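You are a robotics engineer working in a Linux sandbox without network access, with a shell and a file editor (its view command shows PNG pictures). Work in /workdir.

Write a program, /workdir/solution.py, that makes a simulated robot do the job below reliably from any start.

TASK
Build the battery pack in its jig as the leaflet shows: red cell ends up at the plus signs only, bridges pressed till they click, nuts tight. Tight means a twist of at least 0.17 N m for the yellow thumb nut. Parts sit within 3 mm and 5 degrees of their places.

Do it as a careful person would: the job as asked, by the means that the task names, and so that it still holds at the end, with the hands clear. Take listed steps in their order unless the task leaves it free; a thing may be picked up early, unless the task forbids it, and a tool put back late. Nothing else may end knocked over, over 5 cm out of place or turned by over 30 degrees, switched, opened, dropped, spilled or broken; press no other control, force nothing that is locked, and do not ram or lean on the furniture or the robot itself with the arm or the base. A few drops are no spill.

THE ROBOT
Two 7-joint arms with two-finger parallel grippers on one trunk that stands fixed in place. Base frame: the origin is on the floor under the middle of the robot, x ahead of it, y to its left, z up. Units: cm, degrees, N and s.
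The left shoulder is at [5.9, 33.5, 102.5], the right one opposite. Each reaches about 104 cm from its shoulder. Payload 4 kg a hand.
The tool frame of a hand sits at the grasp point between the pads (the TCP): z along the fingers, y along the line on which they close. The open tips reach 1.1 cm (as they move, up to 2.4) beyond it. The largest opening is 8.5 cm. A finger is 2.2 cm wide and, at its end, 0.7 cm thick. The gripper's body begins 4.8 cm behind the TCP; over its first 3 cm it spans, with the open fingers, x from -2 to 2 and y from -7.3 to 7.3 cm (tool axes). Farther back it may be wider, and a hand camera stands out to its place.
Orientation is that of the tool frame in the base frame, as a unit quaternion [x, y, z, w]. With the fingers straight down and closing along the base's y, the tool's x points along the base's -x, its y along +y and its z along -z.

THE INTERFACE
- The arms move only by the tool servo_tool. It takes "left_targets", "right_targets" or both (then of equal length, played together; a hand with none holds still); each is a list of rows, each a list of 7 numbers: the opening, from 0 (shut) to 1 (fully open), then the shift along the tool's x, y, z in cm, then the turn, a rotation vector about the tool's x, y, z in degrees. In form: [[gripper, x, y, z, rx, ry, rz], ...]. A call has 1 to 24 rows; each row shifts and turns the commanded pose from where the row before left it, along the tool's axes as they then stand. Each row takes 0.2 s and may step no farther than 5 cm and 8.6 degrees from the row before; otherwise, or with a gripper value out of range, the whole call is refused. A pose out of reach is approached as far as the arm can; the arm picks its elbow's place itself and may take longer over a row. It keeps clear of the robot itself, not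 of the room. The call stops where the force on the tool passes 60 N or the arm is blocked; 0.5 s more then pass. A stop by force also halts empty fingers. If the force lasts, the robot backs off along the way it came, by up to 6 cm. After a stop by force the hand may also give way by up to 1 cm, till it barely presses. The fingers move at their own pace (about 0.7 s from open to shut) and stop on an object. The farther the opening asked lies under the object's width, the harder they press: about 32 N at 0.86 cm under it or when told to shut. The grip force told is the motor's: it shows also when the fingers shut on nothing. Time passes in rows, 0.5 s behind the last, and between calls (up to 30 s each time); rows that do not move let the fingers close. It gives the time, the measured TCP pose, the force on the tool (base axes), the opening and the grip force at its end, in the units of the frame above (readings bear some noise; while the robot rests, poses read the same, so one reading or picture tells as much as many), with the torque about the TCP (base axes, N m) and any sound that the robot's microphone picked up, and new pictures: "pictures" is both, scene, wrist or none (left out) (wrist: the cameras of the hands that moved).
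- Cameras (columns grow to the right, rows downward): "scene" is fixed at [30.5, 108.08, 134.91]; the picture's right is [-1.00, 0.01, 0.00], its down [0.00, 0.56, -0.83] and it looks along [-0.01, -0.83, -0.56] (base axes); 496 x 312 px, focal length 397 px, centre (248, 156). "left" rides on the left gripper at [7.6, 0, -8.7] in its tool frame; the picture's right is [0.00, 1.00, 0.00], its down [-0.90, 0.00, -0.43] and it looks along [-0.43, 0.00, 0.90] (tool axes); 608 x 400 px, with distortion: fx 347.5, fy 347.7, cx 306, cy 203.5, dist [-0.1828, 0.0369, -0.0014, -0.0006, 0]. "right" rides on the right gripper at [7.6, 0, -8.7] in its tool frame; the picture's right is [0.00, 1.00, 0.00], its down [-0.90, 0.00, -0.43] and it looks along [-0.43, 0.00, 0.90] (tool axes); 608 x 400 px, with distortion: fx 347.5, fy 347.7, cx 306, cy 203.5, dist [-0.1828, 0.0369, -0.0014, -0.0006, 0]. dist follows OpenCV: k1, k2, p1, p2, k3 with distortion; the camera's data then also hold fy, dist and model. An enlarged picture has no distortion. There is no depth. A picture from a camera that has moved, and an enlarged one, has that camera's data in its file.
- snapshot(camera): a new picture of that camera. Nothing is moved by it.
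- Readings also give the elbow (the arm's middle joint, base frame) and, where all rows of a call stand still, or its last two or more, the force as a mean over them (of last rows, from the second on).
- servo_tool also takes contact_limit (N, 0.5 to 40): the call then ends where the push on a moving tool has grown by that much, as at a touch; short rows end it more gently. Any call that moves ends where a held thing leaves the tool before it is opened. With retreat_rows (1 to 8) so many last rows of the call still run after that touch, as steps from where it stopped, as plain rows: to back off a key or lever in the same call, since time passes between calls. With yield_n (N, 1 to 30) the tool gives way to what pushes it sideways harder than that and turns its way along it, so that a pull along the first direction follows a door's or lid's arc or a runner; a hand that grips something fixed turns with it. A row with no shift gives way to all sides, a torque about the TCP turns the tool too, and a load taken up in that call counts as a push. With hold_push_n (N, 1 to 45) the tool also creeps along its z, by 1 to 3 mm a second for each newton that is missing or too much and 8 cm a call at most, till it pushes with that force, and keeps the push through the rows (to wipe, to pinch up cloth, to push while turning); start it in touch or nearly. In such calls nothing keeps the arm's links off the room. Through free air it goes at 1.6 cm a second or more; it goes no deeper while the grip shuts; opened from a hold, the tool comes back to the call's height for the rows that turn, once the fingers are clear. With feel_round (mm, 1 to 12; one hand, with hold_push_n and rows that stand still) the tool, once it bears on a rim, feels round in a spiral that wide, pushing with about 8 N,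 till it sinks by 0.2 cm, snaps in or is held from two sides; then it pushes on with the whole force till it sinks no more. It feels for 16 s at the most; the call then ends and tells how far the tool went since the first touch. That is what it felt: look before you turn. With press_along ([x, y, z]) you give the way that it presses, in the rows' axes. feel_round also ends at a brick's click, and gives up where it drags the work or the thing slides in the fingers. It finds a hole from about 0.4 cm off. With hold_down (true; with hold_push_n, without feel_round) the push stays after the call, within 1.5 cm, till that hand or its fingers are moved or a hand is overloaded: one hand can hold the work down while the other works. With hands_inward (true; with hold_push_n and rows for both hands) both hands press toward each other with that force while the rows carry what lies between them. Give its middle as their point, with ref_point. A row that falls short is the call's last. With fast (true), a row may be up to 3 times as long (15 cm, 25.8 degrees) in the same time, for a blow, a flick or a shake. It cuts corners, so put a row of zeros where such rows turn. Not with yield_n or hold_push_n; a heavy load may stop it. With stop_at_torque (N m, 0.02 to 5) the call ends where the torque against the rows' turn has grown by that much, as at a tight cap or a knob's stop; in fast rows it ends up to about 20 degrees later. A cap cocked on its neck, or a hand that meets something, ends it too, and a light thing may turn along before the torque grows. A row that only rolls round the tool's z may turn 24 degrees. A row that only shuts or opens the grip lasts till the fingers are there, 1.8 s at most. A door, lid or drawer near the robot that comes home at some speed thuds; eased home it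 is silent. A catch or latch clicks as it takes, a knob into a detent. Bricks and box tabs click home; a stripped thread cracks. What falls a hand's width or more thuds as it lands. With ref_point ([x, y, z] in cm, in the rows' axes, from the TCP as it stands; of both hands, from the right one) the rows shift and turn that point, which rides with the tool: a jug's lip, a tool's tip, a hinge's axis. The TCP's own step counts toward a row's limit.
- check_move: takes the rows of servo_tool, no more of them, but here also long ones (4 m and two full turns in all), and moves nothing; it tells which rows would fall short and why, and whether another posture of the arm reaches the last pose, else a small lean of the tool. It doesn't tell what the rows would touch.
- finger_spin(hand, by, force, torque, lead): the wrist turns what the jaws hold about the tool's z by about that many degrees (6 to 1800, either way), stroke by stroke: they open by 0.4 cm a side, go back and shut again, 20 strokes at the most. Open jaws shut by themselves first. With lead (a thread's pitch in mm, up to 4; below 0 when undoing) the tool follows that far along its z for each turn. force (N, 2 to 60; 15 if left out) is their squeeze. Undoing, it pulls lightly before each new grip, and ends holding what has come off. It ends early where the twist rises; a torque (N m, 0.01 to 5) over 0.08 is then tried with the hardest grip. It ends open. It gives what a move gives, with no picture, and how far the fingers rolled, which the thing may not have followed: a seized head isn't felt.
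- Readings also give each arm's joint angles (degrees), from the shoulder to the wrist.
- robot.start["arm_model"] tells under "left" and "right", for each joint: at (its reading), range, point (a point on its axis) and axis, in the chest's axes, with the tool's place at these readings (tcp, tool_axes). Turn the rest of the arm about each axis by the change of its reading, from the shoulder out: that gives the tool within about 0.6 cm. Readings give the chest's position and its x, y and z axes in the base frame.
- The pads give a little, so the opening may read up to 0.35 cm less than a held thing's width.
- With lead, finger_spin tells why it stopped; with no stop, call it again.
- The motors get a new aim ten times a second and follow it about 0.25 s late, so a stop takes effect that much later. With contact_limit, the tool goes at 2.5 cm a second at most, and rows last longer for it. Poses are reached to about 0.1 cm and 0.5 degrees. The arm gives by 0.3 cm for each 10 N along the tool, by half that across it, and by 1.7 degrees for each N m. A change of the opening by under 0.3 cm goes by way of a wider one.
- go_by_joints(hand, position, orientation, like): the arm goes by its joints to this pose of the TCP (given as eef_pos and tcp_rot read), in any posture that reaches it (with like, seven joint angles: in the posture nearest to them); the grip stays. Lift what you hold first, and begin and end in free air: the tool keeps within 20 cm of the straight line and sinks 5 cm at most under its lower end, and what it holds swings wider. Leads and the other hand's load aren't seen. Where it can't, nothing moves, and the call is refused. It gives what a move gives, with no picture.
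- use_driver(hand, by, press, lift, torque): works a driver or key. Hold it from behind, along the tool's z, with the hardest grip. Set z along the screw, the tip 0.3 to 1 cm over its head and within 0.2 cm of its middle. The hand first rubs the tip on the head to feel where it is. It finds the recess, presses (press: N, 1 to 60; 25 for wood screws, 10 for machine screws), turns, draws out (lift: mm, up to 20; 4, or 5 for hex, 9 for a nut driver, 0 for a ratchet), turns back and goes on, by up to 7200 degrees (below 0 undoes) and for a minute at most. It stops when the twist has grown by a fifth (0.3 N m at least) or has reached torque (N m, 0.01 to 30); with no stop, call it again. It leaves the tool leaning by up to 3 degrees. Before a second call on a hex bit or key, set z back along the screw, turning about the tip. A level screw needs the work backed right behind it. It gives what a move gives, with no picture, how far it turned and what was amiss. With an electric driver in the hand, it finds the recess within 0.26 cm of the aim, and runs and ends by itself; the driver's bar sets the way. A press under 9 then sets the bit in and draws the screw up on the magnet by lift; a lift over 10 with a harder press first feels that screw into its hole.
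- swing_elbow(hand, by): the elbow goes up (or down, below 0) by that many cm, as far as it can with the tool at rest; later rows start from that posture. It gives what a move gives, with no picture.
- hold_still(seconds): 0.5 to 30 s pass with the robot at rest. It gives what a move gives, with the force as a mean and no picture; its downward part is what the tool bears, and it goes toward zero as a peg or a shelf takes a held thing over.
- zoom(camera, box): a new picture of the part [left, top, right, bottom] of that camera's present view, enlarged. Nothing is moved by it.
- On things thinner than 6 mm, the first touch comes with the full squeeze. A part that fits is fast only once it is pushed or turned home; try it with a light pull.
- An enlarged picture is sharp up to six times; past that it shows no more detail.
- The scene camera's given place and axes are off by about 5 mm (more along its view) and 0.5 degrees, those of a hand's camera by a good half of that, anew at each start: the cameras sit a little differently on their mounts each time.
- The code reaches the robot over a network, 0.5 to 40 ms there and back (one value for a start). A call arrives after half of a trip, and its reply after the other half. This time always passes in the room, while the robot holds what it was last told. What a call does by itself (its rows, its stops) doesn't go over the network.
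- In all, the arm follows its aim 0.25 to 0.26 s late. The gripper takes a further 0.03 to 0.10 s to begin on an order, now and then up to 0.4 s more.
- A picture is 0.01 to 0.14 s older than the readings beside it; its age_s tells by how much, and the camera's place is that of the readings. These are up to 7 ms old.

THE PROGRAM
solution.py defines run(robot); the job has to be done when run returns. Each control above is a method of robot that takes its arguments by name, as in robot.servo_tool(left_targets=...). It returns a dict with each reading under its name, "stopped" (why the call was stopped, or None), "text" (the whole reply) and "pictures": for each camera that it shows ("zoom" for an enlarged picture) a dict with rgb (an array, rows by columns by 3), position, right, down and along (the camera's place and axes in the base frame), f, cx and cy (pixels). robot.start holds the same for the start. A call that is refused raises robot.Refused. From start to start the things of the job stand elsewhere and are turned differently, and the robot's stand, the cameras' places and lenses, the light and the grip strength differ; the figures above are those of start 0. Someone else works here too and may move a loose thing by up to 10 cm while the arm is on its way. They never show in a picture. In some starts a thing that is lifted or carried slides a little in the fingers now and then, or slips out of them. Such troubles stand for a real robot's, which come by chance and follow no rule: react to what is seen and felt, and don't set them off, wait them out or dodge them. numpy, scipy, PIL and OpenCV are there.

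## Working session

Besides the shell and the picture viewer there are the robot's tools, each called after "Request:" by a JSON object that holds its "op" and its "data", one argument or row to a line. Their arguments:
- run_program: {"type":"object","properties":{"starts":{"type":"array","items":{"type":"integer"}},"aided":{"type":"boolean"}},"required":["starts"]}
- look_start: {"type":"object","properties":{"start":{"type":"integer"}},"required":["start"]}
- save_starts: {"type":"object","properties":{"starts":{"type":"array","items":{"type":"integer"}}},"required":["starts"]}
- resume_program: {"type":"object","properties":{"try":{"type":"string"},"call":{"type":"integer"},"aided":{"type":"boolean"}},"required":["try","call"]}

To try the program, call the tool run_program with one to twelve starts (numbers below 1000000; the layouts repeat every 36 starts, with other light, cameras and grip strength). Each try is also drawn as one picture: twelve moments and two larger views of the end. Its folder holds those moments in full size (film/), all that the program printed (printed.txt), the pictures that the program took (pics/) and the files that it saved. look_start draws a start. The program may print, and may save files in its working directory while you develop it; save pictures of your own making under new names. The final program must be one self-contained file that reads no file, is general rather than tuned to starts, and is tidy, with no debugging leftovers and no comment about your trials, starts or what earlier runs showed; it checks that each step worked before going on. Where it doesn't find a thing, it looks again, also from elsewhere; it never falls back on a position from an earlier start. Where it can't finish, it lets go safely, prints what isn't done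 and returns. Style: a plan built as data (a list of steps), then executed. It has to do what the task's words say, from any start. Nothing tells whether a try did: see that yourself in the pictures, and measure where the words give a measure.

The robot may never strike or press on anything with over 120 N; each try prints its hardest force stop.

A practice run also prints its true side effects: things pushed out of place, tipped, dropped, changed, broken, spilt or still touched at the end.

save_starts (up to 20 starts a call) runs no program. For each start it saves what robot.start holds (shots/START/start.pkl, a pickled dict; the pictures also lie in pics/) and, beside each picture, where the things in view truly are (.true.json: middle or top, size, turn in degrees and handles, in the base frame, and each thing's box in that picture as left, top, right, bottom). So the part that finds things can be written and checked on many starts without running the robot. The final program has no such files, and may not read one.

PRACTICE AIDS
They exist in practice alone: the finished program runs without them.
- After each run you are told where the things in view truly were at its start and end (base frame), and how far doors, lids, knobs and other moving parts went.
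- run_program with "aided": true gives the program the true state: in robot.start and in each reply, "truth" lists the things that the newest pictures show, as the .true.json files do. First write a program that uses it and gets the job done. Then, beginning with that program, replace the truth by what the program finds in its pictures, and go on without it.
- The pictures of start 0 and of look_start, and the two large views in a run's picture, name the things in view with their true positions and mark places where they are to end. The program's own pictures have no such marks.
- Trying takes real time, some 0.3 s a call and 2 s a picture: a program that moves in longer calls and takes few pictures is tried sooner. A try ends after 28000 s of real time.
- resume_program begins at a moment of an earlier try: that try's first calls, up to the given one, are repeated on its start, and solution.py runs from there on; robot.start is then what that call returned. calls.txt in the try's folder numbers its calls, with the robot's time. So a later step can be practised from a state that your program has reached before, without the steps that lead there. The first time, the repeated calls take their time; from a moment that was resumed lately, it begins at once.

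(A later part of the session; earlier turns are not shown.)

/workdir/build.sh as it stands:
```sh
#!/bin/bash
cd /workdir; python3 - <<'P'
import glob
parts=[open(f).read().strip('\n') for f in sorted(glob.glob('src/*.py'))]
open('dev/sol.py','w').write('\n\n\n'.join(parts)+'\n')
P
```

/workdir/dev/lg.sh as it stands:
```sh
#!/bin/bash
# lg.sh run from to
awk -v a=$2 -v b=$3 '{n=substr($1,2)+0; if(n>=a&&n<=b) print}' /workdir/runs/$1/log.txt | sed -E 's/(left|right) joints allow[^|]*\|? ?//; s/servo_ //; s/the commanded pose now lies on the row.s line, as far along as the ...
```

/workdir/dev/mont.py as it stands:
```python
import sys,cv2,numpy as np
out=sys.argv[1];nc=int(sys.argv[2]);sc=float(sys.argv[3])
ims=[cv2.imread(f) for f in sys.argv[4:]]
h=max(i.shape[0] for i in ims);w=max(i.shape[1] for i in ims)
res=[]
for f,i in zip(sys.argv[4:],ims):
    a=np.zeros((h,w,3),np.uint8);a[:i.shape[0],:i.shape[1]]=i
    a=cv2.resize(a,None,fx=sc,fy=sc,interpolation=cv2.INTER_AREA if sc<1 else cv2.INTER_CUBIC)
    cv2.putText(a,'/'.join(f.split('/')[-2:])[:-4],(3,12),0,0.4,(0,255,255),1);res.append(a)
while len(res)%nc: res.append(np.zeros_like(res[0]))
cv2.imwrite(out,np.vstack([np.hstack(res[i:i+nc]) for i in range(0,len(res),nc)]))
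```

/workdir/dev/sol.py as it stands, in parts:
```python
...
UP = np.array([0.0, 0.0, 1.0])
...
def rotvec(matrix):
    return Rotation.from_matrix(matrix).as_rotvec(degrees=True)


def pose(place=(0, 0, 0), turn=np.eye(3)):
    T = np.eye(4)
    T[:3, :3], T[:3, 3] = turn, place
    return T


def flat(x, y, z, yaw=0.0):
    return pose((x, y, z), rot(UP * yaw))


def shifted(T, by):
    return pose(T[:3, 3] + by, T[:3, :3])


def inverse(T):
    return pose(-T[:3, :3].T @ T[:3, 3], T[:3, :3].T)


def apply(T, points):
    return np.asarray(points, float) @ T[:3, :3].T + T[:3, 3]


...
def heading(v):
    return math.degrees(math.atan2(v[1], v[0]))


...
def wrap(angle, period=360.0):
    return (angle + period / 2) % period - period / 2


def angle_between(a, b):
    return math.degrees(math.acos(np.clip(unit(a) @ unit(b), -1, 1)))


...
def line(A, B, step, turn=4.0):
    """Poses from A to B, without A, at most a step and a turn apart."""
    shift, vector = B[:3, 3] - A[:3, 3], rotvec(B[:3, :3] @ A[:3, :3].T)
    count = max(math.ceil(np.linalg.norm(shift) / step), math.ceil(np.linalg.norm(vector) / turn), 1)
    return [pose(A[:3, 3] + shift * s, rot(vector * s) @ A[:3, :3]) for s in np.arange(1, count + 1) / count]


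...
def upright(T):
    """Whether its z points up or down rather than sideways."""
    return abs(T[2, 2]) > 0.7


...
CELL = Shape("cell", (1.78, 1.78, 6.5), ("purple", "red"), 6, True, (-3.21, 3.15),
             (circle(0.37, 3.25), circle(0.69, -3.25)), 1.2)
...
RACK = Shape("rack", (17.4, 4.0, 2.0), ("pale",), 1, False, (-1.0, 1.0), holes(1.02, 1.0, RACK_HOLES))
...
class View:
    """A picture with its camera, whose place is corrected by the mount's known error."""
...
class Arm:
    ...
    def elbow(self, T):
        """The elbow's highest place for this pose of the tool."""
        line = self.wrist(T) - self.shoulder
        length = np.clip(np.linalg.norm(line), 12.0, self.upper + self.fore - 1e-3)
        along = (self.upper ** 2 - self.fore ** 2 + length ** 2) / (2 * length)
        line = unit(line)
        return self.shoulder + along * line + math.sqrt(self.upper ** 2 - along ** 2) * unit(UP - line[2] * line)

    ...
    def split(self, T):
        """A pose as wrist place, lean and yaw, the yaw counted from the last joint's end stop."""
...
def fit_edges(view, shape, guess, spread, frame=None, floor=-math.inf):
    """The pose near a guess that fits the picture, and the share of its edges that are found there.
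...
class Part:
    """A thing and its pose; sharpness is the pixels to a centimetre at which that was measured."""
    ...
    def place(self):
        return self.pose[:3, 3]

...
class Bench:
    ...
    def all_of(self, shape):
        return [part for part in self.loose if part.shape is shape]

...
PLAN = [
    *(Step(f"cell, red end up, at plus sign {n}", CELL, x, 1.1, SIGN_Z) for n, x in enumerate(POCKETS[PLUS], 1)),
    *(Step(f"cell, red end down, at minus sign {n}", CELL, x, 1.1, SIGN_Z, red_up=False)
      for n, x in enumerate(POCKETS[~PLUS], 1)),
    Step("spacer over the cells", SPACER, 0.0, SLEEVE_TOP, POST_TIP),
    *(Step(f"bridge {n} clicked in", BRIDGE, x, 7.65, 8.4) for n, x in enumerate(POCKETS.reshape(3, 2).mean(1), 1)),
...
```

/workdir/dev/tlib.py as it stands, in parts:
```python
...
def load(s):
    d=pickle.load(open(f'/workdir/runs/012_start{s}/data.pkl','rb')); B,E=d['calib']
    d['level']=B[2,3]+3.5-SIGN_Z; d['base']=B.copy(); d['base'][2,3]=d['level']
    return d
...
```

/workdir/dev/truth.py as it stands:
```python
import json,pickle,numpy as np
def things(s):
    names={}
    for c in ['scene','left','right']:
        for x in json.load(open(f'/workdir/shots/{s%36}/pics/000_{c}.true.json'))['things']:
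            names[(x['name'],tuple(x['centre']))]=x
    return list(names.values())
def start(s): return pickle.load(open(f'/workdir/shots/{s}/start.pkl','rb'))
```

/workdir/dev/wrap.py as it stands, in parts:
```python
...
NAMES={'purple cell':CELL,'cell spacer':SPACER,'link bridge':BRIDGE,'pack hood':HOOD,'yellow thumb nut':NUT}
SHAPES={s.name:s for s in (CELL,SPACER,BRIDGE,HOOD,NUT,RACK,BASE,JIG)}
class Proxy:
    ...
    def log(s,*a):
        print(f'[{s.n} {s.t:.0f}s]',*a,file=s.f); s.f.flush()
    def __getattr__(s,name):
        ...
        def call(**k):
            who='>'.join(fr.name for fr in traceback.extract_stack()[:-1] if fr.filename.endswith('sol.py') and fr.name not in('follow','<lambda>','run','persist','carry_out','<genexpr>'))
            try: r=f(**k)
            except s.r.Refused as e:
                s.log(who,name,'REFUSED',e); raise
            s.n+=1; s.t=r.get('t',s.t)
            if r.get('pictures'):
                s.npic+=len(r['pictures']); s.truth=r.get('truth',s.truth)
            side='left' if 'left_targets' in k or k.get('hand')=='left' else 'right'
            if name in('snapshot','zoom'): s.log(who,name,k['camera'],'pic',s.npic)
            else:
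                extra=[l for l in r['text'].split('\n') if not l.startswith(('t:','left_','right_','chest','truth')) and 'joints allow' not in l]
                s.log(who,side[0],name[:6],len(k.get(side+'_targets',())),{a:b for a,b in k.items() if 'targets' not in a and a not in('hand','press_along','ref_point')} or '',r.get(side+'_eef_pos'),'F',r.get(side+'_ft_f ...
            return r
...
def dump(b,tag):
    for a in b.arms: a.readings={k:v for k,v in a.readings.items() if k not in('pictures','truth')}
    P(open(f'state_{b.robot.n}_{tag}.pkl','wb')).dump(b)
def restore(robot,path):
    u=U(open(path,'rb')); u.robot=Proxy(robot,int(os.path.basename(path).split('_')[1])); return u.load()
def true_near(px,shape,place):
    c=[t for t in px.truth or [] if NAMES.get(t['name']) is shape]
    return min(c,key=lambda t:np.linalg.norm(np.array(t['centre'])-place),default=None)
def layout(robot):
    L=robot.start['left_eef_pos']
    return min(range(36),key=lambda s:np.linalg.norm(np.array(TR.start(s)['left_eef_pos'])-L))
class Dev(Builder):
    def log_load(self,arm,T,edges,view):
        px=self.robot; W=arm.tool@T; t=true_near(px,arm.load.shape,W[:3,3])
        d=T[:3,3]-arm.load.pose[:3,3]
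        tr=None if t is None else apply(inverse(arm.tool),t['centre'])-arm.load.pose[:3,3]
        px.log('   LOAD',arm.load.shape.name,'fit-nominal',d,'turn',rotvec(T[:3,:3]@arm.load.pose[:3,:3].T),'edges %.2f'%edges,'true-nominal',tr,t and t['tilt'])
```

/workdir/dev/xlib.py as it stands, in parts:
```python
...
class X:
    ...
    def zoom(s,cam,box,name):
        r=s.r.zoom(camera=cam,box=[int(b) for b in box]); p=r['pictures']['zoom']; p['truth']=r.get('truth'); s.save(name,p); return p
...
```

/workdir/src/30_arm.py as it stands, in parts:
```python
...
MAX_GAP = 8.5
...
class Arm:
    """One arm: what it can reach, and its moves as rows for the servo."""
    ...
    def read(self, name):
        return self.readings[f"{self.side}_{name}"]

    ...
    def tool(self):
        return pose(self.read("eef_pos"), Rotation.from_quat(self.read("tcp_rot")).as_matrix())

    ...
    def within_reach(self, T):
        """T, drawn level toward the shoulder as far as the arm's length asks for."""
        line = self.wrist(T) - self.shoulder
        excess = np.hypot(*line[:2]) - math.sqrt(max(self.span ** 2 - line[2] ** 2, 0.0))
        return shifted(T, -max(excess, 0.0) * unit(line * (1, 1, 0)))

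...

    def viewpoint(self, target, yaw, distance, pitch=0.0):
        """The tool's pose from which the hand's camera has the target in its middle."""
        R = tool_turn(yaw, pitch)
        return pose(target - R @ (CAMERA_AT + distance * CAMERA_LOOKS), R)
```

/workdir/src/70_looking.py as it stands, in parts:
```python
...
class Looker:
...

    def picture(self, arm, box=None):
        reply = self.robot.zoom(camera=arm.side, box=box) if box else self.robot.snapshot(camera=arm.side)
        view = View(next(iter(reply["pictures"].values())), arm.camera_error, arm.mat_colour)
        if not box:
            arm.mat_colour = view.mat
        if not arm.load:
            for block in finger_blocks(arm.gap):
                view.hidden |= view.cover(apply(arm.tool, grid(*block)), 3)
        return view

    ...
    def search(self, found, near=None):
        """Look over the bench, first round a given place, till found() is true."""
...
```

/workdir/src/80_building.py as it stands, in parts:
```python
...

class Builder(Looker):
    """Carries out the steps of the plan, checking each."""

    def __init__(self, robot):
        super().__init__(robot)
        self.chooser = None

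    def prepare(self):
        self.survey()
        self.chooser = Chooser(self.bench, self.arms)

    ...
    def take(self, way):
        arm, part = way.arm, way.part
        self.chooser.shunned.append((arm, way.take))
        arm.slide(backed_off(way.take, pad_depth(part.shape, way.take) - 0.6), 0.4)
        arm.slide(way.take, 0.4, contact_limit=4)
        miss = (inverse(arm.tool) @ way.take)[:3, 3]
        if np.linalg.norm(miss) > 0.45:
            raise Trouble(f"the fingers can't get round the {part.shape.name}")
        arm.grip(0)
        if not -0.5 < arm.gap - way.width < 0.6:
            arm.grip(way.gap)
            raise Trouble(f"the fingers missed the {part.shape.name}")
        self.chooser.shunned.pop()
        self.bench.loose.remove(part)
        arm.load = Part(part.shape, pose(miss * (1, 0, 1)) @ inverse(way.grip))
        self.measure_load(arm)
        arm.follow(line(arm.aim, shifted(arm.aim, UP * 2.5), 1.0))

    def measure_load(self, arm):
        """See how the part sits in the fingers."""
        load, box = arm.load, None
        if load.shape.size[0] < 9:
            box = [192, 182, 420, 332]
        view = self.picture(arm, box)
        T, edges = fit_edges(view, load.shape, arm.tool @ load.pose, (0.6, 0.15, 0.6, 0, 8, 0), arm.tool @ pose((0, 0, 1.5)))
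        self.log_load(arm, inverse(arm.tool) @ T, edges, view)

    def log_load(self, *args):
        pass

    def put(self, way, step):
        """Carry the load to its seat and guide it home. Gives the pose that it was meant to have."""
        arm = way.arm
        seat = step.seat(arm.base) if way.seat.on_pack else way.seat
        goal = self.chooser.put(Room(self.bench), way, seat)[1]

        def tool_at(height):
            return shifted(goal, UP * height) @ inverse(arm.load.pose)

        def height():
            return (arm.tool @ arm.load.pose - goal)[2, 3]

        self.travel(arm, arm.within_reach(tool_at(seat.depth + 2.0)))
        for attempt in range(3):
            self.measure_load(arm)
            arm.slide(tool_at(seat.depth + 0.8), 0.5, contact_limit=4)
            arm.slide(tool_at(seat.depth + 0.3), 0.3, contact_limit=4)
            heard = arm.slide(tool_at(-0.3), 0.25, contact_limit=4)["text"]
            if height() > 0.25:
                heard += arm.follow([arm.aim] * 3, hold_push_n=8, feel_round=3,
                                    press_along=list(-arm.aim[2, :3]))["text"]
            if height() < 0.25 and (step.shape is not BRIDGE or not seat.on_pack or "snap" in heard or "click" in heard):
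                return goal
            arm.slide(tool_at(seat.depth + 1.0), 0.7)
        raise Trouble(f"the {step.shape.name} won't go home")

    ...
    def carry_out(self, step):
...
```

```bash
cd /workdir; ls runs/014_start0/pics | tr '\n' ' '; cat runs/014_start0/pics/*zoom.json | head -c 700; python3 dev/mont.py m.png 4 0.55 $(ls runs/014_start0/pics/*zoom.png | head -8) $(ls runs/014_start11/pics/*zoom.png | sed -n '1p;2p;7p;8p')
```

```text
000_left.json 000_left.png 000_right.json 000_right.png 000_scene.json 000_scene.png 002_right.json 002_right.png 008_left.json 008_left.png 011_left.json 011_left.png 013_left.json 013_left.png 015_left.json 015_left.png 018_left.json 018_left.png 020_left.json 020_left.png 026_right.json 026_right.png 028_right.json 028_right.png 031_right.json 031_right.png 033_right.json 033_right.png 036_right.json 036_right.png 040_left.json 040_left.png 043_left.json 043_left.png 047_zoom.json 047_zoom.png 051_zoom.json 051_zoom.png 060_left.json 060_left.png 063_left.json 063_left.png 067_zoom.json 067_zoom.png 071_zoom.json 071_zoom.png 080_left.json 080_left.png 083_left.json 083_left.png 087_zoom.json 087_zoom.png 091_zoom.json 091_zoom.png 098_zoom.json 098_zoom.png 105_zoom.json 105_zoom.png {"position": [37.64, 34.67, 90.02], "right": [-0.9644, -0.2643, 0.0037], "down": [-0.2372, 0.871, 0.4304], "along": [-0.117, 0.4142, -0.9026], "f": 878.6, "cx": 303.7, "cy": 55.3, "age_s": 0.034}{"position": [45.48, 29.61, 95.9], "right": [-1.0, 0.0047, 0.0025], "down": [0.0054, 0.9023, 0.431], "along": [-0.0003, 0.431, -0.9023], "f": 878.6, "cx": 303.7, "cy": 55.3, "age_s": 0.054}{"position": [31.51, 48.37, 89.02], "right": [-0.4979, -0.8672, -0.0026], "down": [-0.7324, 0.4189, 0.5368], "along": [-0.4644, 0.2692, -0.8438], "f": 878.6, "cx":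 303.7, "cy": 55.3, "age_s": 0.048}{"position": [47.67, 24.36, 94.83], "right": [-0.9662, -0.258, -0.0009], "down": [-0.2181, 0.8148, 0.5371], "along": [
```

View /workdir/m.png

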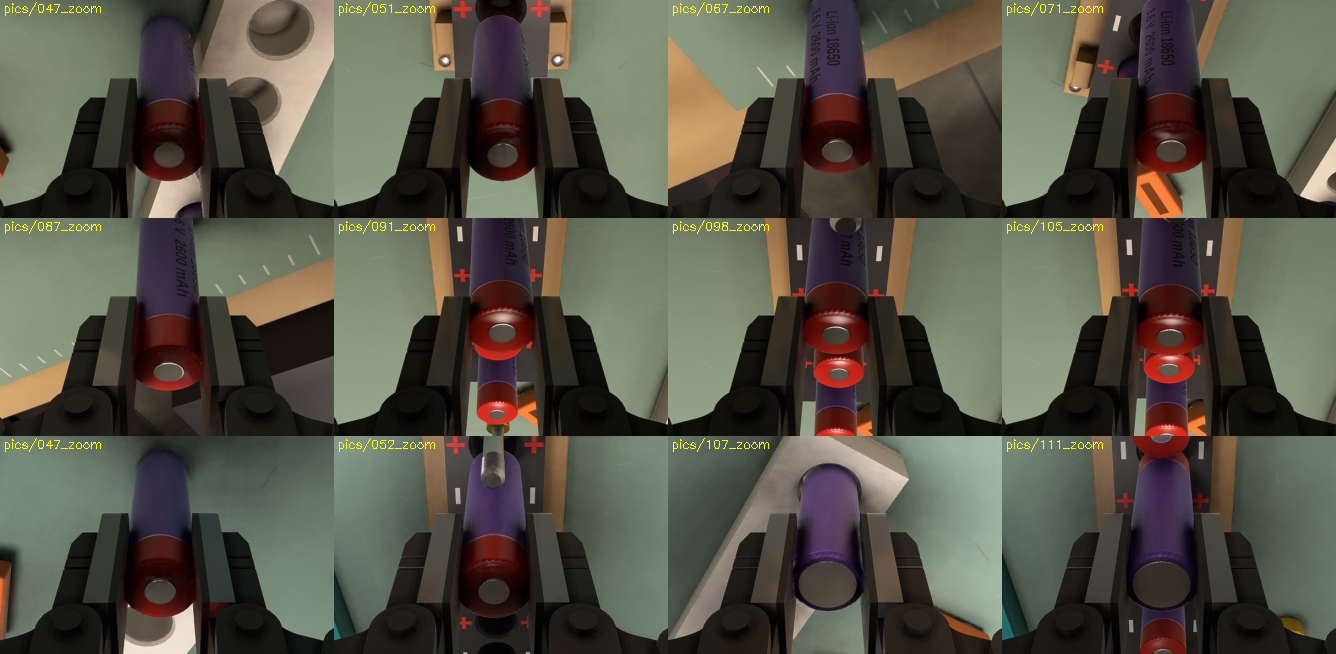

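```bash
cd /workdir
python3 - <<'P'
import re
s=open('src/70_looking.py').read()
s=s.replace('''    def picture(self, arm, box=None):
        reply = self.robot.zoom(camera=arm.side, box=box) if box else self.robot.snapshot(camera=arm.side)
        view = View(next(iter(reply["pictures"].values())), arm.camera_error, arm.mat_colour)
        if not box:
            arm.mat_colour = view.mat
''','''    def picture(self, arm):
        view = View(self.robot.snapshot(camera=arm.side)["pictures"][arm.side], arm.camera_error, arm.mat_colour)
        arm.mat_colour = view.mat
''')
open('src/70_looking.py','w').write(s)
s=open('src/80_building.py').read()
a=s.index('        arm.load = Part(part.shape, pose(miss'); b=s.index('    def put(self')
s=s[:a]+'''        arm.load = Part(part.shape, pose(miss * (1, 0, 1)) @ inverse(way.grip))
        self.note_grip(arm)
        arm.follow(line(arm.aim, shifted(arm.aim, UP * 2.5), 1.0))

    def note_grip(self, arm):
        """See where between the pads the part is, while it still rests on the table."""
        view, T = self.picture(arm), arm.tool @ arm.load.pose
        floor = self.bench.level + RACK.size[2] + 0.3 if arm.load.shape is CELL and upright(T) else -math.inf
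        seen, edges = fit_edges(view, arm.load.shape, T, (0.6, 0.15, 0, 0, 0, 0), pad_frame(arm.tool), floor)
        self.log_load("grip", arm, view, seen, edges)
        if edges > 0.5:
            arm.hold(seen)

    def check_grip(self, arm):
        """See whether the load has slid down or turned in the fingers."""
        view, shape, T = self.picture(arm), arm.load.shape, arm.tool @ arm.load.pose
        slid, edges = fit_edges(view, shape, shifted(T, -UP * 0.8), (0, 0.15, 1.3, 0, 0, 0), pad_frame(arm.tool))
        turned_too, more = fit_edges(view, shape, slid, (0.4, 0.15, 0.4, 0, 12, 0), pad_frame(arm.tool))
        self.log_load("slid", arm, view, slid, edges)
        self.log_load("full", arm, view, turned_too, more)
        if more > edges + 0.12:
            arm.hold(turned_too)
        elif edges > 0.4 and abs(slid[2, 3] - T[2, 3]) > 0.15:
            arm.hold(slid)

    def log_load(self, *args):
        pass

'''+s[b:]
s=s.replace('''class Builder(Looker):''','''def pad_frame(tool):
    """Axes between the pads: y along the line on which they close, z up."""
    return flat(*apply(tool, (0, 0, 1.5)), heading(tool[:3, 1]) - 90)


class Builder(Looker):''')
s=s.replace("self.measure_load(arm)","self.check_grip(arm)")
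open('src/80_building.py','w').write(s)
s=open('src/30_arm.py').read()
s=s.replace('''    def viewpoint(self''','''    def hold(self, T):
        """Note that the load is at this pose; the pads keep it in their middle."""
        self.load.pose = inverse(self.tool) @ T
        self.load.pose[1, 3] = 0.0

    def viewpoint(self''')
open('src/30_arm.py','w').write(s)
P
cat > src/85_nuts.py <<'P'

# ---------------------------------------------------------------- running the nuts down

THREAD_PITCH = 0.1
P
python3 - <<'P'
s=open('/workdir/dev/wrap.py').read()
s=s[:s.index('class Dev(Builder)')]+'''class Dev(Builder):
    def log_load(self,tag,arm,view,W,edges):
        px=self.robot; N=arm.tool@arm.load.pose; t=true_near(px,arm.load.shape,W[:3,3]); F=pad_frame(arm.tool)[:3,:3]
        tr=None if t is None else (np.array(t['centre'])-N[:3,3])@F
        px.log('   LOAD',tag,arm.load.shape.name,'pitch %.0f'%angle_between(arm.tool[:3,2],-UP),'fit',(W-N)[:3,3]@F,'turn %.1f'%(rotvec(W[:3,:3]@N[:3,:3].T)@F)[1],'e %.2f'%edges,'true',tr,t and t['tilt'])
        if tag!='full': pickle.dump(dict(tag=tag,pic=px.pic,err=arm.camera_error,mat=view.mat,tool=arm.tool,gap=arm.gap,load=arm.load.pose,shape=arm.load.shape.name,t=t,truth=px.truth,level=self.bench.level,base=arm.base),open(f'load_{px.n:03d}.pkl','wb'))
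_follow=Arm.follow
def follow(self,poses,*a,**k):
    r=_follow(self,poses,*a,**k)
    if not r['stopped'] and 'hold_push_n' not in k:
        with open('miss.txt','a') as f: print(self.side,len(poses),*(poses[-1][:3,3].round(3)),*((self.tool-poses[-1])[:3,3].round(3)),*rotvec(self.tool[:3,:3]@poses[-1][:3,:3].T).round(2),file=f)
    return r
Arm.follow=follow
'''
s=s.replace("s.npic+=len(r['pictures']);","s.npic+=len(r['pictures']); s.pic=next(iter(r['pictures'].values()));")
open('/workdir/dev/wrap.py','w').write(s)
P
cat > solution.py <<'P'
import sys; sys.path.insert(0,'/workdir/dev')
from wrap import *
def run(robot):
    px=Proxy(robot); b=Dev(px); S=layout(robot)
    b.prepare()
    TT=TR.things(S); tb=[t for t in TT if t['name']=='pack base'][0]
    px.log('prep','real',round(time.time()-px.t0),'base',[a.base[:3,3] for a in b.arms],[round(heading(a.base[:3,0]),1) for a in b.arms],tb['centre'],tb['yaw'])
    px.log({s.name:len(b.bench.all_of(s)) for s in SHAPES.values()})
    for i,step in enumerate(PLAN):
        dump(b,f'step{i}')
        for k in range(3):
            try: b.carry_out(step); break
            except Trouble as e:
                px.log('TROUBLE',step.words,e); print('TROUBLE',i,e)
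                if any(a.load for a in b.arms): return
                a=min(b.arms,key=lambda a:a.aim[2,3]); at=a.tool[:3,3]
                a.follow(line(a.aim,a.within_reach(shifted(a.aim,UP*5)),2),MAX_GAP); robot.hold_still(seconds=2); px.n+=1
                dump(b,f'trouble{i}')
                if isinstance(e,Dropped):
                    n=len(b.bench.all_of(step.shape))
                    b.search(lambda:True,at); px.log('AFTER DROP',at,[(t['centre'],t['yaw'],t['tilt'],t['foot_top_z']) for t in px.truth if NAMES.get(t['name']) is step.shape],'found',len(b.bench.all_of(step.shape))-n)
        else: return
        px.log('DONE',i,'real',round(time.time()-px.t0))
P
./build.sh
```

```text
(no output)
```

Request:
{"op": "run_program", "data": {
  "starts": [11,0,7,12,3,20],
  "aided": true
}}

```text
start 11: the program ran to its end; ended at 162 s after 92 calls; force stops 0; side effects: none; picture: runs/015_start11/film.png
truly, at the start (base frame, cm): purple cell middle [31.8, 20.7, 77.4], turned 110.0 degrees; purple cell middle [37.5, 19.0, 77.8], turned -90.0 degrees; purple cell middle [39.6, 0.2, 77.4], turned -151.0 degrees; purple cell middle [37.5, 13.4, 77.8], turned -90.0 degrees; purple cell middle [30.2, 14.5, 77.4], turned -122.0 degrees; purple cell middle [37.5, 10.6, 77.8], turned -90.0 degrees; cell spacer middle [33.6, -19.5, 74.7], turned 89.0 degrees; pack hood middle [40.7, -13.4, 75.1], turned 98.0 degrees; link bridge middle [45.3, 14.5, 74.9], turned -180.0 degrees; link bridge middle [43.0, 8.6, 74.9], turned -71.0 degrees; link bridge middle [57.9, 14.4, 74.9], turned -84.0 degrees; yellow thumb nut middle [54.4, -30.0, 74.9], turned -51.0 degrees; yellow thumb nut middle [57.4, -12.9, 74.9], turned -62.0 degrees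; pack base middle [50.5, -3.5, 79.9], turned -90.0 degrees; leaflet middle [77.5, -2.5, 87.5], turned -88.0 degrees; amplifier board middle [59.9, 50.5, 77.3], turned -90.0 degrees
truly, at the end (base frame, cm): purple cell middle [26.3, 36.1, 74.9], turned 123.0 degrees; purple cell middle [37.5, 19.0, 77.8], turned -90.0 degrees; purple cell middle [50.5, 2.2, 78.5], turned -1.0 degrees; purple cell middle [37.5, 13.4, 77.8], turned -90.0 degrees; purple cell middle [50.5, -2.4, 78.5], turned -147.0 degrees; purple cell middle [37.5, 10.6, 77.8], turned -90.0 degrees; cell spacer middle [33.6, -19.5, 74.7], turned 89.0 degrees; pack hood middle [40.7, -13.4, 75.1], turned 98.0 degrees; link bridge middle [45.3, 14.5, 74.9], turned -180.0 degrees; link bridge middle [43.0, 8.6, 74.9], turned -71.0 degrees; link bridge middle [57.9, 14.4, 74.9], turned -84.0 degrees; yellow thumb nut middle [54.4, -30.0, 74.9], turned -51.0 degrees; yellow thumb nut middle [57.4, -12.9, 74.9], turned -62.0 degrees; pack base middle [50.5, -3.5, 79.9], turned -90.0 degrees; leaflet middle [77.5, -2.5, 87.5], turned -88.0 degrees
TROUBLE 2 the cell slipped out of the right hand
TROUBLE 2 the right hand fell short: out of reach
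TROUBLE 2 no hand can get at the cell

start 0: the program ran to its end; ended at 239 s after 133 calls; force stops 0; side effects: none; picture: runs/015_start0/film.png
truly, at the start (base frame, cm): purple cell middle [24.1, 52.9, 77.4], turned 81.0 degrees; purple cell middle [32.5, 54.0, 77.8], turned -90.0 degrees; purple cell middle [26.8, 40.6, 77.4], turned 17.0 degrees; purple cell middle [32.5, 48.4, 77.8], turned -90.0 degrees; purple cell middle [35.6, 42.1, 77.4], turned -64.0 degrees; purple cell middle [32.5, 45.6, 77.8], turned -90.0 degrees; cell spacer middle [23.4, 17.4, 74.7], turned 86.0 degrees; pack hood middle [34.2, 18.2, 75.1], turned -78.0 degrees; link bridge middle [42.3, 47.9, 74.9], turned -52.0 degrees; link bridge middle [45.2, 56.2, 74.9], turned 50.0 degrees; link bridge middle [50.7, 58.3, 74.9], turned 95.0 degrees; yellow thumb nut middle [43.8, 15.3, 74.9], turned 175.0 degrees; yellow thumb nut middle [48.1, 10.3, 74.9], turned 61.0 degrees; pack base middle [45.5, 31.5, 79.9], turned -90.0 degrees
truly, at the end (base frame, cm): purple cell middle [45.6, 32.6, 78.5], turned 36.0 degrees; purple cell middle [32.5, 54.0, 77.8], turned -90.0 degrees; purple cell middle [45.6, 28.1, 78.5], turned -38.0 degrees; purple cell middle [45.5, 30.3, 78.5], turned -120.0 degrees; purple cell middle [45.5, 37.3, 78.5], turned -79.0 degrees; purple cell middle [45.6, 35.0, 78.5], turned -105.0 degrees; cell spacer middle [23.4, 17.4, 74.7], turned 86.0 degrees; pack hood middle [34.2, 18.2, 75.1], turned -78.0 degrees; link bridge middle [42.3, 47.9, 74.9], turned -52.0 degrees; link bridge middle [45.2, 56.2, 74.9], turned 50.0 degrees; link bridge middle [50.7, 58.3, 74.9], turned 95.0 degrees; yellow thumb nut middle [43.8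, 15.3, 74.9], turned 175.0 degrees; yellow thumb nut middle [48.1, 10.3, 74.9], turned 61.0 degrees; pack base middle [45.5, 31.5, 79.9], turned -90.0 degrees; leaflet middle [74.3, 28.9, 87.5], turned -100.0 degrees
TROUBLE 3 the left hand fell short: out of reach
TROUBLE 5 no hand can get at the cell
TROUBLE 5 no hand can get at the cell
TROUBLE 5 no hand can get at the cell

start 7: the program ran to its end; ended at 374 s after 220 calls; force stops 0; side effects: none; picture: runs/015_start7/film.png
truly, at the start (base frame, cm): purple cell middle [40.6, 19.9, 77.4], turned 85.0 degrees; purple cell middle [47.5, 19.0, 77.8], turned -90.0 degrees; purple cell middle [51.4, -2.3, 77.4], turned -149.0 degrees; purple cell middle [47.5, 13.4, 77.8], turned -90.0 degrees; purple cell middle [43.0, -0.2, 77.4], turned -144.0 degrees; purple cell middle [47.5, 10.6, 77.8], turned -90.0 degrees; cell spacer middle [42.4, -20.1, 74.7], turned -95.0 degrees; pack hood middle [58.6, -26.4, 75.1], turned 8.0 degrees; link bridge middle [60.1, 17.3, 74.9], turned 177.0 degrees; link bridge middle [68.2, 23.1, 74.9], turned 20.0 degrees; link bridge middle [63.9, 11.2, 74.9], turned -131.0 degrees; yellow thumb nut middle [59.2, -17.3, 74.9], turned -80.0 degrees; yellow thumb nut middle [65.5, -17.3, 74.9], turned 84.0 degrees; pack base middle [60.5, -3.5, 79.9], turned -90.0 degrees; amplifier board middle [69.9, 50.5, 77.3], turned -90.0 degrees
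truly, at the end (base frame, cm): purple cell middle [60.5, -6.9, 78.5], turned 86.0 degrees; purple cell middle [60.4, 0.0, 78.5], turned -90.0 degrees; purple cell middle [60.5, 2.3, 78.5], turned 1.0 degrees; purple cell middle [60.4, -9.2, 78.5], turned -104.0 degrees; purple cell middle [60.4, -2.3, 78.5], turned -160.0 degrees; purple cell middle [60.4, -4.6, 78.5], turned -90.0 degrees; cell spacer middle [37.8, -13.0, 74.7], turned -101.0 degrees; pack hood middle [58.6, -26.4, 75.1], turned 8.0 degrees; link bridge middle [60.1, 17.3, 74.9], turned 177.0 degrees; link bridge middle [68.2, 23.1, 74.9], turned 20.0 degrees; link bridge middle [63.9, 11.2, 74.9], turned -131.0 degrees; yellow thumb nut middle [59.2, -17.3, 74.9], turned -80.0 degrees; yellow thumb nut middle [65.5, -17.3, 74.9], turned 84.0 degrees; leaflet middle [83.1, -8.7, 87.5], turned -99.0 degrees; pack base middle [60.5, -3.5, 79.9], turned -90.0 degrees
TROUBLE 2 no hand can get at the cell
TROUBLE 6 the right hand fell short: out of reach
TROUBLE 6 the right hand fell short: out of reach
TROUBLE 6 the right hand fell short: out of reach

start 12: the program ran to its end; ended at 385 s after 258 calls; force stops 0; side effects: none; picture: runs/015_start12/film.png
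truly, at the start (base frame, cm): purple cell middle [69.3, 12.5, 77.4], turned -38.0 degrees; purple cell middle [68.2, 22.3, 77.8], turned -135.0 degrees; purple cell middle [59.4, 27.9, 77.4], turned -73.0 degrees; purple cell middle [64.3, 18.3, 77.8], turned -135.0 degrees; purple cell middle [55.8, 2.9, 77.4], turned -16.0 degrees; purple cell middle [62.3, 16.3, 77.8], turned -135.0 degrees; cell spacer middle [43.4, -0.6, 74.7], turned -24.0 degrees; pack hood middle [47.6, -20.9, 75.1], turned 139.0 degrees; link bridge middle [76.4, 18.7, 74.9], turned -105.0 degrees; link bridge middle [74.5, -4.4, 74.9], turned -125.0 degrees; link bridge middle [84.0, 11.6, 74.9], turned 73.0 degrees; yellow thumb nut middle [35.3, -8.2, 74.9], turned -170.0 degrees; yellow thumb nut middle [55.7, -14.9, 74.9], turned 11.0 degrees; pack base middle [61.5, -2.8, 79.9], turned -135.0 degrees; leaflet middle [83.2, -22.0, 87.5], turned -139.0 degrees
truly, at the end (base frame, cm): cell spacer middle [61.5, -2.9, 81.7], turned 45.0 degrees; pack hood middle [61.5, -2.9, 83.1], turned -135.0 degrees; yellow thumb nut middle [56.0, -8.5, 85.3], turned -155.0 degrees; yellow thumb nut middle [67.1, 2.7, 85.3], turned 27.0 degrees; pack base middle [61.5, -2.9, 79.9], turned -135.0 degrees; leaflet middle [83.2, -22.0, 87.5], turned -139.0 degrees

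start 3: the program ran to its end; ended at 383 s after 221 calls; force stops 0; side effects: pack link2 is still touched; picture: runs/015_start3/film.png
truly, at the start (base frame, cm): purple cell middle [66.5, 9.8, 77.4], turned -109.0 degrees; purple cell middle [68.2, 22.3, 77.8], turned -135.0 degrees; purple cell middle [58.2, 22.4, 77.4], turned -133.0 degrees; purple cell middle [64.3, 18.3, 77.8], turned -135.0 degrees; purple cell middle [50.0, 13.9, 77.4], turned -66.0 degrees; purple cell middle [62.3, 16.3, 77.8], turned -135.0 degrees; cell spacer middle [44.4, 2.4, 74.7], turned -133.0 degrees; pack hood middle [44.2, -6.7, 75.1], turned -135.0 degrees; link bridge middle [81.8, 19.9, 74.7], turned -29.0 degrees; link bridge middle [73.3, 18.8, 74.9], turned 56.0 degrees; link bridge middle [75.9, -3.5, 74.9], turned 139.0 degrees; yellow thumb nut middle [50.1, -15.0, 74.9], turned 112.0 degrees; yellow thumb nut middle [54.1, -23.3, 74.9], turned -148.0 degrees; pack base middle [61.5, -2.8, 79.9], turned -135.0 degrees
truly, at the end (base frame, cm): purple cell middle [65.6, 1.3, 78.5], turned -124.0 degrees; purple cell middle [64.0, -0.3, 78.5], turned -165.0 degrees; purple cell middle [59.1, -5.2, 78.6], turned -163.0 degrees; purple cell middle [57.4, -6.9, 78.6], turned -166.0 degrees; purple cell middle [62.4, -1.9, 78.5], turned -81.0 degrees; purple cell middle [60.7, -3.6, 78.5], turned -150.0 degrees; cell spacer middle [61.5, -2.7, 81.7], turned -135.0 degrees; pack hood middle [44.2, -6.7, 75.1], turned -135.0 degrees; link bridge middle [61.5, -2.7, 82.6], turned 44.0 degrees; link bridge middle [64.8, 0.5, 82.6], turned 45.0 degrees; link bridge middle [58.3, -5.7, 83.6], turned -135.0 degrees; yellow thumb nut middle [50.1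, -15.0, 74.9], turned 112.0 degrees; pack base middle [61.5, -2.8, 79.9], turned -135.0 degrees; leaflet middle [84.6, -21.0, 87.5], turned -131.0 degrees
TROUBLE 9 the bridge won't go home

start 20: the program ran to its end; ended at 260 s after 172 calls; force stops 0; side effects: pack link1 is still touched; picture: runs/015_start20/film.png
truly, at the start (base frame, cm): purple cell middle [58.8, 20.4, 77.4], turned 67.0 degrees; purple cell middle [68.2, 22.3, 77.8], turned -135.0 degrees; purple cell middle [59.4, 7.4, 77.4], turned -91.0 degrees; purple cell middle [64.3, 18.3, 77.8], turned -135.0 degrees; purple cell middle [53.8, 6.7, 77.4], turned 42.0 degrees; purple cell middle [62.3, 16.3, 77.8], turned -135.0 degrees; cell spacer middle [38.1, -0.3, 74.7], turned -165.0 degrees; pack hood middle [48.3, -4.8, 75.1], turned -135.0 degrees; link bridge middle [65.0, 9.3, 74.9], turned 24.0 degrees; link bridge middle [72.9, 9.4, 74.9], turned 46.0 degrees; link bridge middle [82.1, 4.7, 74.9], turned -101.0 degrees; yellow thumb nut middle [46.1, -21.0, 74.9], turned 37.0 degrees; yellow thumb nut middle [51.9, -22.6, 74.9], turned -134.0 degrees; pack base middle [61.5, -2.8, 79.9], turned -135.0 degrees; leaflet middle [79.4, -23.8, 87.5], turned -121.0 degrees
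truly, at the end (base frame, cm): purple cell middle [59.1, -5.3, 78.6], turned 53.0 degrees; purple cell middle [57.5, -6.9, 78.5], turned -76.0 degrees; purple cell middle [65.6, 1.3, 78.5], turned 14.0 degrees; purple cell middle [60.8, -3.7, 78.5], turned -149.0 degrees; purple cell middle [62.4, -2.0, 78.5], turned 27.0 degrees; purple cell middle [64.0, -0.4, 78.5], turned -149.0 degrees; cell spacer middle [61.6, -2.8, 81.7], turned -135.0 degrees; pack hood middle [48.3, -4.8, 75.1], turned -135.0 degrees; link bridge middle [65.0, 9.3, 74.9], turned 24.0 degrees; link bridge middle [64.8, 0.4, 84.6], turned 45.0 degrees; link bridge middle [82.1, 4.7, 74.9], turned -101.0 degrees; yellow thumb nut middle [46.1, -21.0, 74.9], turned 37.0 degrees; yellow thumb nut middle [51.9, -22.6, 74.9], turned -134.0 degrees; pack base middle [61.6, -2.8, 79.9], turned -135.0 degrees; leaflet middle [79.4, -23.8, 87.5], turned -121.0 degrees
TROUBLE 7 the bridge won't go home
```

```bash
cd /workdir; for r in 015_start11 015_start0 015_start7; do echo == $r; grep -B3 -A1 -E 'TROUBLE|AFTER' runs/$r/log.txt | grep -v snapshot | sed -E 's/servo_ //; s/, /,/g; s/  +/ /g; s/ M \[[^]]*\]//' | cut -c1-330 | head -24; done
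```

```text
== 015_start11
[70 112s] LOAD grip cell pitch 0 fit [-0.08 0.06 0. ] turn -0.0 e 0.93 true [0.05 0.02 0.01] 0
[71 114s] take r 3 [31.75,20.8,83.6] F [0.5,0.5,-0.5] g 1.8 25.1 
[72 116s] put>travel>go r 20 [33.32,18.86,93.53] F [3.7,-3.0,0.2] g 0.0 20.2 stopped in row 8 (right hand): the held thing left the tool; the commanded pose is now the measured one
[72 116s] TROUBLE cell,red end up,at plus sign 3 the cell slipped out of the right hand
[73 117s] r 3 [33.04,19.13,98.47] F [0.3,-0.6,-0.1] g 8.54 0.0 
[75 124s] search>travel>travel>go r 21 [28.04,-55.88,113.67] F [0.5,-0.3,-0.1] g 8.54 0.1 
[76 128s] search>travel>go l 14 [40.34,15.1,97.96] F [0.7,-0.1,0.1] g 8.52 0.1 
[77 128s] AFTER DROP [33.32 18.86 93.53] [([26.3,36.1,74.9],123.0,90,[73.6,76.2]),([37.5,19.0,77.8],-90.0,180,[74.6,81.1]),([50.5,2.2,78.5],-1.0,0,[75.3,81.8]),([37.5,13.4,77.8],-90.0,180,[74.6,81.1]),([50.5,-2.4,78.5],-147.0,0,[75.3,81.8]),([37.5,10.6,77.8],-90.0,180,[74.6,81.1])] found 0
[78 131s] approach>search>travel>go l 10 [56.65,-8.53,98.09] F [0.0,0.2,-0.1] g 8.52 0.0 
[80 136s] approach>search>travel>travel>go l 20 [27.84,55.84,114.08] F [0.0,-1.2,0.1] g 8.52 0.1 
[81 140s] approach>search>travel>go r 15 [64.92,-20.15,97.41] F [0.1,0.9,0.0] g 8.54 0.1 
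[81 140s] TROUBLE cell,red end up,at plus sign 3 the right hand fell short: out of reach
[82 141s] r 3 [64.87,-20.21,102.42] F [0.5,-0.3,0.2] g 8.54 0.0 
--
[88 153s] approach>search>travel>travel>go r 15 [28.05,-56.16,113.92] F [-0.5,0.1,-0.4] g 8.54 0.1 
[89 157s] approach>search>travel>go l 17 [52.89,1.53,97.91] F [0.0,0.4,-0.6] g 8.52 0.0 
[90 157s] TROUBLE cell,red end up,at plus sign 3 no hand can get at the cell
[91 159s] l 3 [52.82,1.75,103.06] F [-0.4,0.1,0.2] g 8.52 0.1 
== 015_start0
[78 154s] let_go>slide l 4 [45.71,26.92,84.91] F [0.6,-0.6,-0.3] g 2.88 0.1 
[78 154s] DONE 2 real 195
[79 159s] approach>travel>go l 16 [33.21,54.4,88.23] F [1.0,0.7,-0.4] g 3.08 0.0 
[79 159s] TROUBLE cell,red end down,at minus sign 1 the left hand fell short: out of reach
[80 160s] l 3 [33.19,54.43,93.19] F [-0.4,-0.5,0.3] g 8.51 0.1 
--
[122 222s] approach>search>travel>go l 9 [48.95,33.32,97.94] F [-0.2,0.3,-0.8] g 8.5 0.1 
[123 222s] TROUBLE cell,red end down,at minus sign 3 no hand can get at the cell
[124 224s] l 3 [48.9,33.51,102.95] F [0.5,-0.8,0.6] g 8.5 0.0 
[126 228s] approach>search>travel>go l 5 [48.76,33.61,98.01] F [0.3,-0.7,0.4] g 8.5 0.0 
[127 228s] TROUBLE cell,red end down,at minus sign 3 no hand can get at the cell
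[128 230s] l 3 [48.76,33.62,103.07] F [-0.1,0.7,-0.1] g 8.5 0.0 
[130 234s] approach>search>travel>go l 5 [48.71,33.52,97.96] F [0.1,0.8,0.1] g 8.5 0.1 
[131 234s] TROUBLE cell,red end down,at minus sign 3 no hand can get at the cell
[132 236s] l 3 [48.72,33.45,102.96] F [0.5,0.2,0.1] g 8.5 0.0 
== 015_start7
[63 107s] DONE 1 real 167
[64 110s] approach>search>travel>go r 11 [68.49,1.79,99.11] F [-0.2,-0.3,-0.7] g 8.53 0.0 
[65 110s] TROUBLE cell,red end up,at plus sign 3 no hand can get at the cell
[66 112s] r 3 [68.44,1.96,103.99] F [0.3,-0.4,-0.1] g 8.53 0.1 
--
[210 361s] approach>search>travel>go r 17 [73.49,-21.36,98.67] F [0.1,-0.3,0.2] g 8.51 0.1 
[212 363s] approach>search>travel>go r 7 [73.42,-21.36,98.63] F [-0.2,0.6,-0.1] g 8.51 0.1 right hand out of reach,approached as far as the arm can: row 1 (row 1: joint 1 at its end (1 is at the shoulder); short by 1.3 cm and 2.0 degrees)
[212 363s] TROUBLE spacer over the cells the right hand fell short: out of reach
[213 364s] r 3 [73.09,-21.57,100.2] F [0.5,-0.5,0.5] g 8.51 0.0 right hand out of reach,approached as far as the arm can: row 2 (row 2: joint 1 at its end (1 is at the shoulder); short by 1.8 cm and 0.0 degrees)
[215 367s] approach>search>travel>go r 8 [72.71,-20.62,100.17] F [-0.1,-0.9,0.3] g 8.51 0.0 right hand out of reach,approached as far as the arm can: row 2 (row 2: joint 1 at its end (1 is at the shoulder); short by 4.2 cm and 4.0 degrees)
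[215 367s] TROUBLE spacer over the cells the right hand fell short: out of reach
[216 368s] r 3 [72.5,-20.69,101.03] F [0.4,-0.3,-0.3] g 8.51 0.0 right hand out of reach,approached as far as the arm can: row 1 (row 1: joint 1 at its end (1 is at the shoulder); short by 0.6 cm and 0.0 degrees)
[218 371s] approach>search>travel>go r 8 [72.22,-19.93,101.06] F [0.4,-0.4,-0.5] g 8.51 0.0 right hand out of reach,approached as far as the arm can: row 2 (row 2: joint 1 at its end (1 is at the shoulder); short by 3.9 cm and 3.0 degrees)
[218 371s] TROUBLE spacer over the cells the right hand fell short: out of reach
[219 372s] r 3 [72.2,-20.13,101.74] F [0.1,-0.1,-0.4] g 8.51 0.1 right hand out of reach,approached as far as the arm can: row 1 (row 1: joint 1 at its end (1 is at the shoulder); short by 0.8 cm and 1.0 degrees)
```

```bash
cd /workdir; python3 - <<'P'
import sys; sys.path.insert(0,'dev')
from wrap import *
m=TR.start(7)['arm_model']
for side in m: print(side,m[side]['range'],np.array(m[side]['axis'])[:2].tolist(),m[side]['at'])
class R: start=TR.start(7); Refused=Exception
import glob,os
os.chdir('/tmp')
for run in ('015_start7','015_start0','015_start11'):
  for f in sorted(glob.glob(f'/workdir/runs/{run}/state_*.pkl'),key=lambda f:int(f.split('_')[-2])):
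    b=restore(R,f)
    if run=='015_start7' or 'trouble' in f: print(os.path.basename(f),[np.array(a.read('joint angles')).round().astype(int).tolist() for a in b.arms],[round(np.linalg.norm(a.read('elbow')-a.elbow(a.tool))) for a in b.arms],[(p.place.round(1).tolist(),round(p.sharpness)) for p in b.bench.all_of(CELL) if not upright(p.pose)])
P
grep -h "out of reach," runs/015_start{0,11,7,3,12,20}/log.txt | sed -E 's/.*as far as the arm can: //' | cut -c1-150 | head -8
```

```text
left [[-175.0, 175.0], [-126.0, 126.0], [-175.0, 175.0], [2.0, 145.0], [-175.0, 175.0], [-117.0, 117.0], [-175.0, 175.0]] [[0.0, 0.0, -1.0], [-0.5625, 0.8268, 0.0]] [-34.23, 26.33, -64.01, 86.87, 23.76, 81.64, 149.1]
right [[-175.0, 175.0], [-126.0, 126.0], [-175.0, 175.0], [2.0, 145.0], [-175.0, 175.0], [-117.0, 117.0], [-175.0, 175.0]] [[0.0, 0.0, 1.0], [-0.0255, 0.9997, 0.0]] [1.46, 18.94, -36.69, 78.17, 11.2, 86.49, 142.67]
state_29_step0.pkl [[42, 39, 25, 75, -16, 70, -107], [-41, 1, 6, 89, 0, 91, 157]] [6, 0] []
state_47_step1.pkl [[28, 56, -15, 53, 14, 71, 49], [-41, 1, 6, 89, 0, 91, 157]] [4, 0] []
state_63_step2.pkl [[22, 54, -16, 60, 14, 68, 53], [-41, 1, 6, 89, 0, 91, 157]] [5, 0] [([65.9, 0.6, 75.1], 7)]
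state_67_trouble2.pkl [[28, 56, -4, 20, 3, 92, 0], [-41, 1, 6, 89, 0, 91, 157]] [1, 0] []
state_83_step3.pkl [[21, 50, -10, 65, 9, 65, 29], [-41, 1, 6, 89, 0, 91, 157]] [3, 0] []
state_99_step4.pkl [[25, 55, -16, 56, 13, 70, 52], [-41, 1, 6, 89, 0, 91, 157]] [5, 0] []
state_115_step5.pkl [[21, 52, -16, 63, 14, 67, 54], [-41, 1, 6, 89, 0, 91, 157]] [5, 0] []
state_131_step6.pkl [[16, 50, -16, 68, 13, 64, 58], [-41, 1, 6, 89, 0, 91, 157]] [5, 0] []
state_214_trouble6.pkl [[176, -65, 98, 28, 73, 104, -15], [-2, 0, 45, 89, 0, 92, 157]] [10, 0] []
state_217_trouble6.pkl [[176, -65, 97, 29, 72, 104, -15], [-2, 0, 45, 89, 0, 92, 157]] [10, 0] []
state_220_trouble6.pkl [[175, -63, 100, 30, 68, 103, -16], [-2, 0, 45, 89, 0, 92, 157]] [11, 0] []
state_81_trouble3.pkl [[63, -30, 70, 90, 28, 100, 120], [-10, 15, 36, 115, -11, 53, 67]] [21, 5] []
state_125_trouble5.pkl [[63, -30, 70, 90, 28, 100, 120], [23, 19, 33, 90, -10, 75, 10]] [21, 5] [([40.9, 33.5, 75.1], 5), ([40.8, 28.2, 75.1], 5)]
state_129_trouble5.pkl [[63, -30, 70, 90, 28, 100, 120], [22, 18, 32, 90, -10, 75, 10]] [21, 5] [([40.9, 33.5, 75.1], 5), ([40.8, 28.2, 75.1], 5)]
state_133_trouble5.pkl [[63, -30, 70, 90, 28, 100, 120], [23, 18, 33, 90, -10, 75, 10]] [21, 5] [([40.9, 33.5, 75.1], 5), ([40.8, 28.2, 75.1], 5)]
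state_74_trouble2.pkl [[45, 47, -42, 57, 29, 85, 39], [-21, 0, 26, 90, 0, 91, 156]] [10, 1] []
state_83_trouble2.pkl [[20, 44, 22, 46, -15, 92, 8], [-22, 0, 25, 89, 0, 91, 157]] [4, 1] []
state_92_trouble2.pkl [[-41, 1, 6, 89, 0, 91, 157], [34, 36, 1, 58, -1, 86, 1]] [1, 0] [([46.3, 6.2, 75.1], 5)]
row 1 (row 1: joint 1 at its end (1 is at the shoulder); short by 1.3 cm and 2.0 degrees)
row 2 (row 2: joint 1 at its end (1 is at the shoulder); short by 1.8 cm and 0.0 degrees)
row 2 (row 2: joint 1 at its end (1 is at the shoulder); short by 4.2 cm and 4.0 degrees)
row 1 (row 1: joint 1 at its end (1 is at the shoulder); short by 0.6 cm and 0.0 degrees)
row 2 (row 2: joint 1 at its end (1 is at the shoulder); short by 3.9 cm and 3.0 degrees)
row 1 (row 1: joint 1 at its end (1 is at the shoulder); short by 0.8 cm and 1.0 degrees)
```

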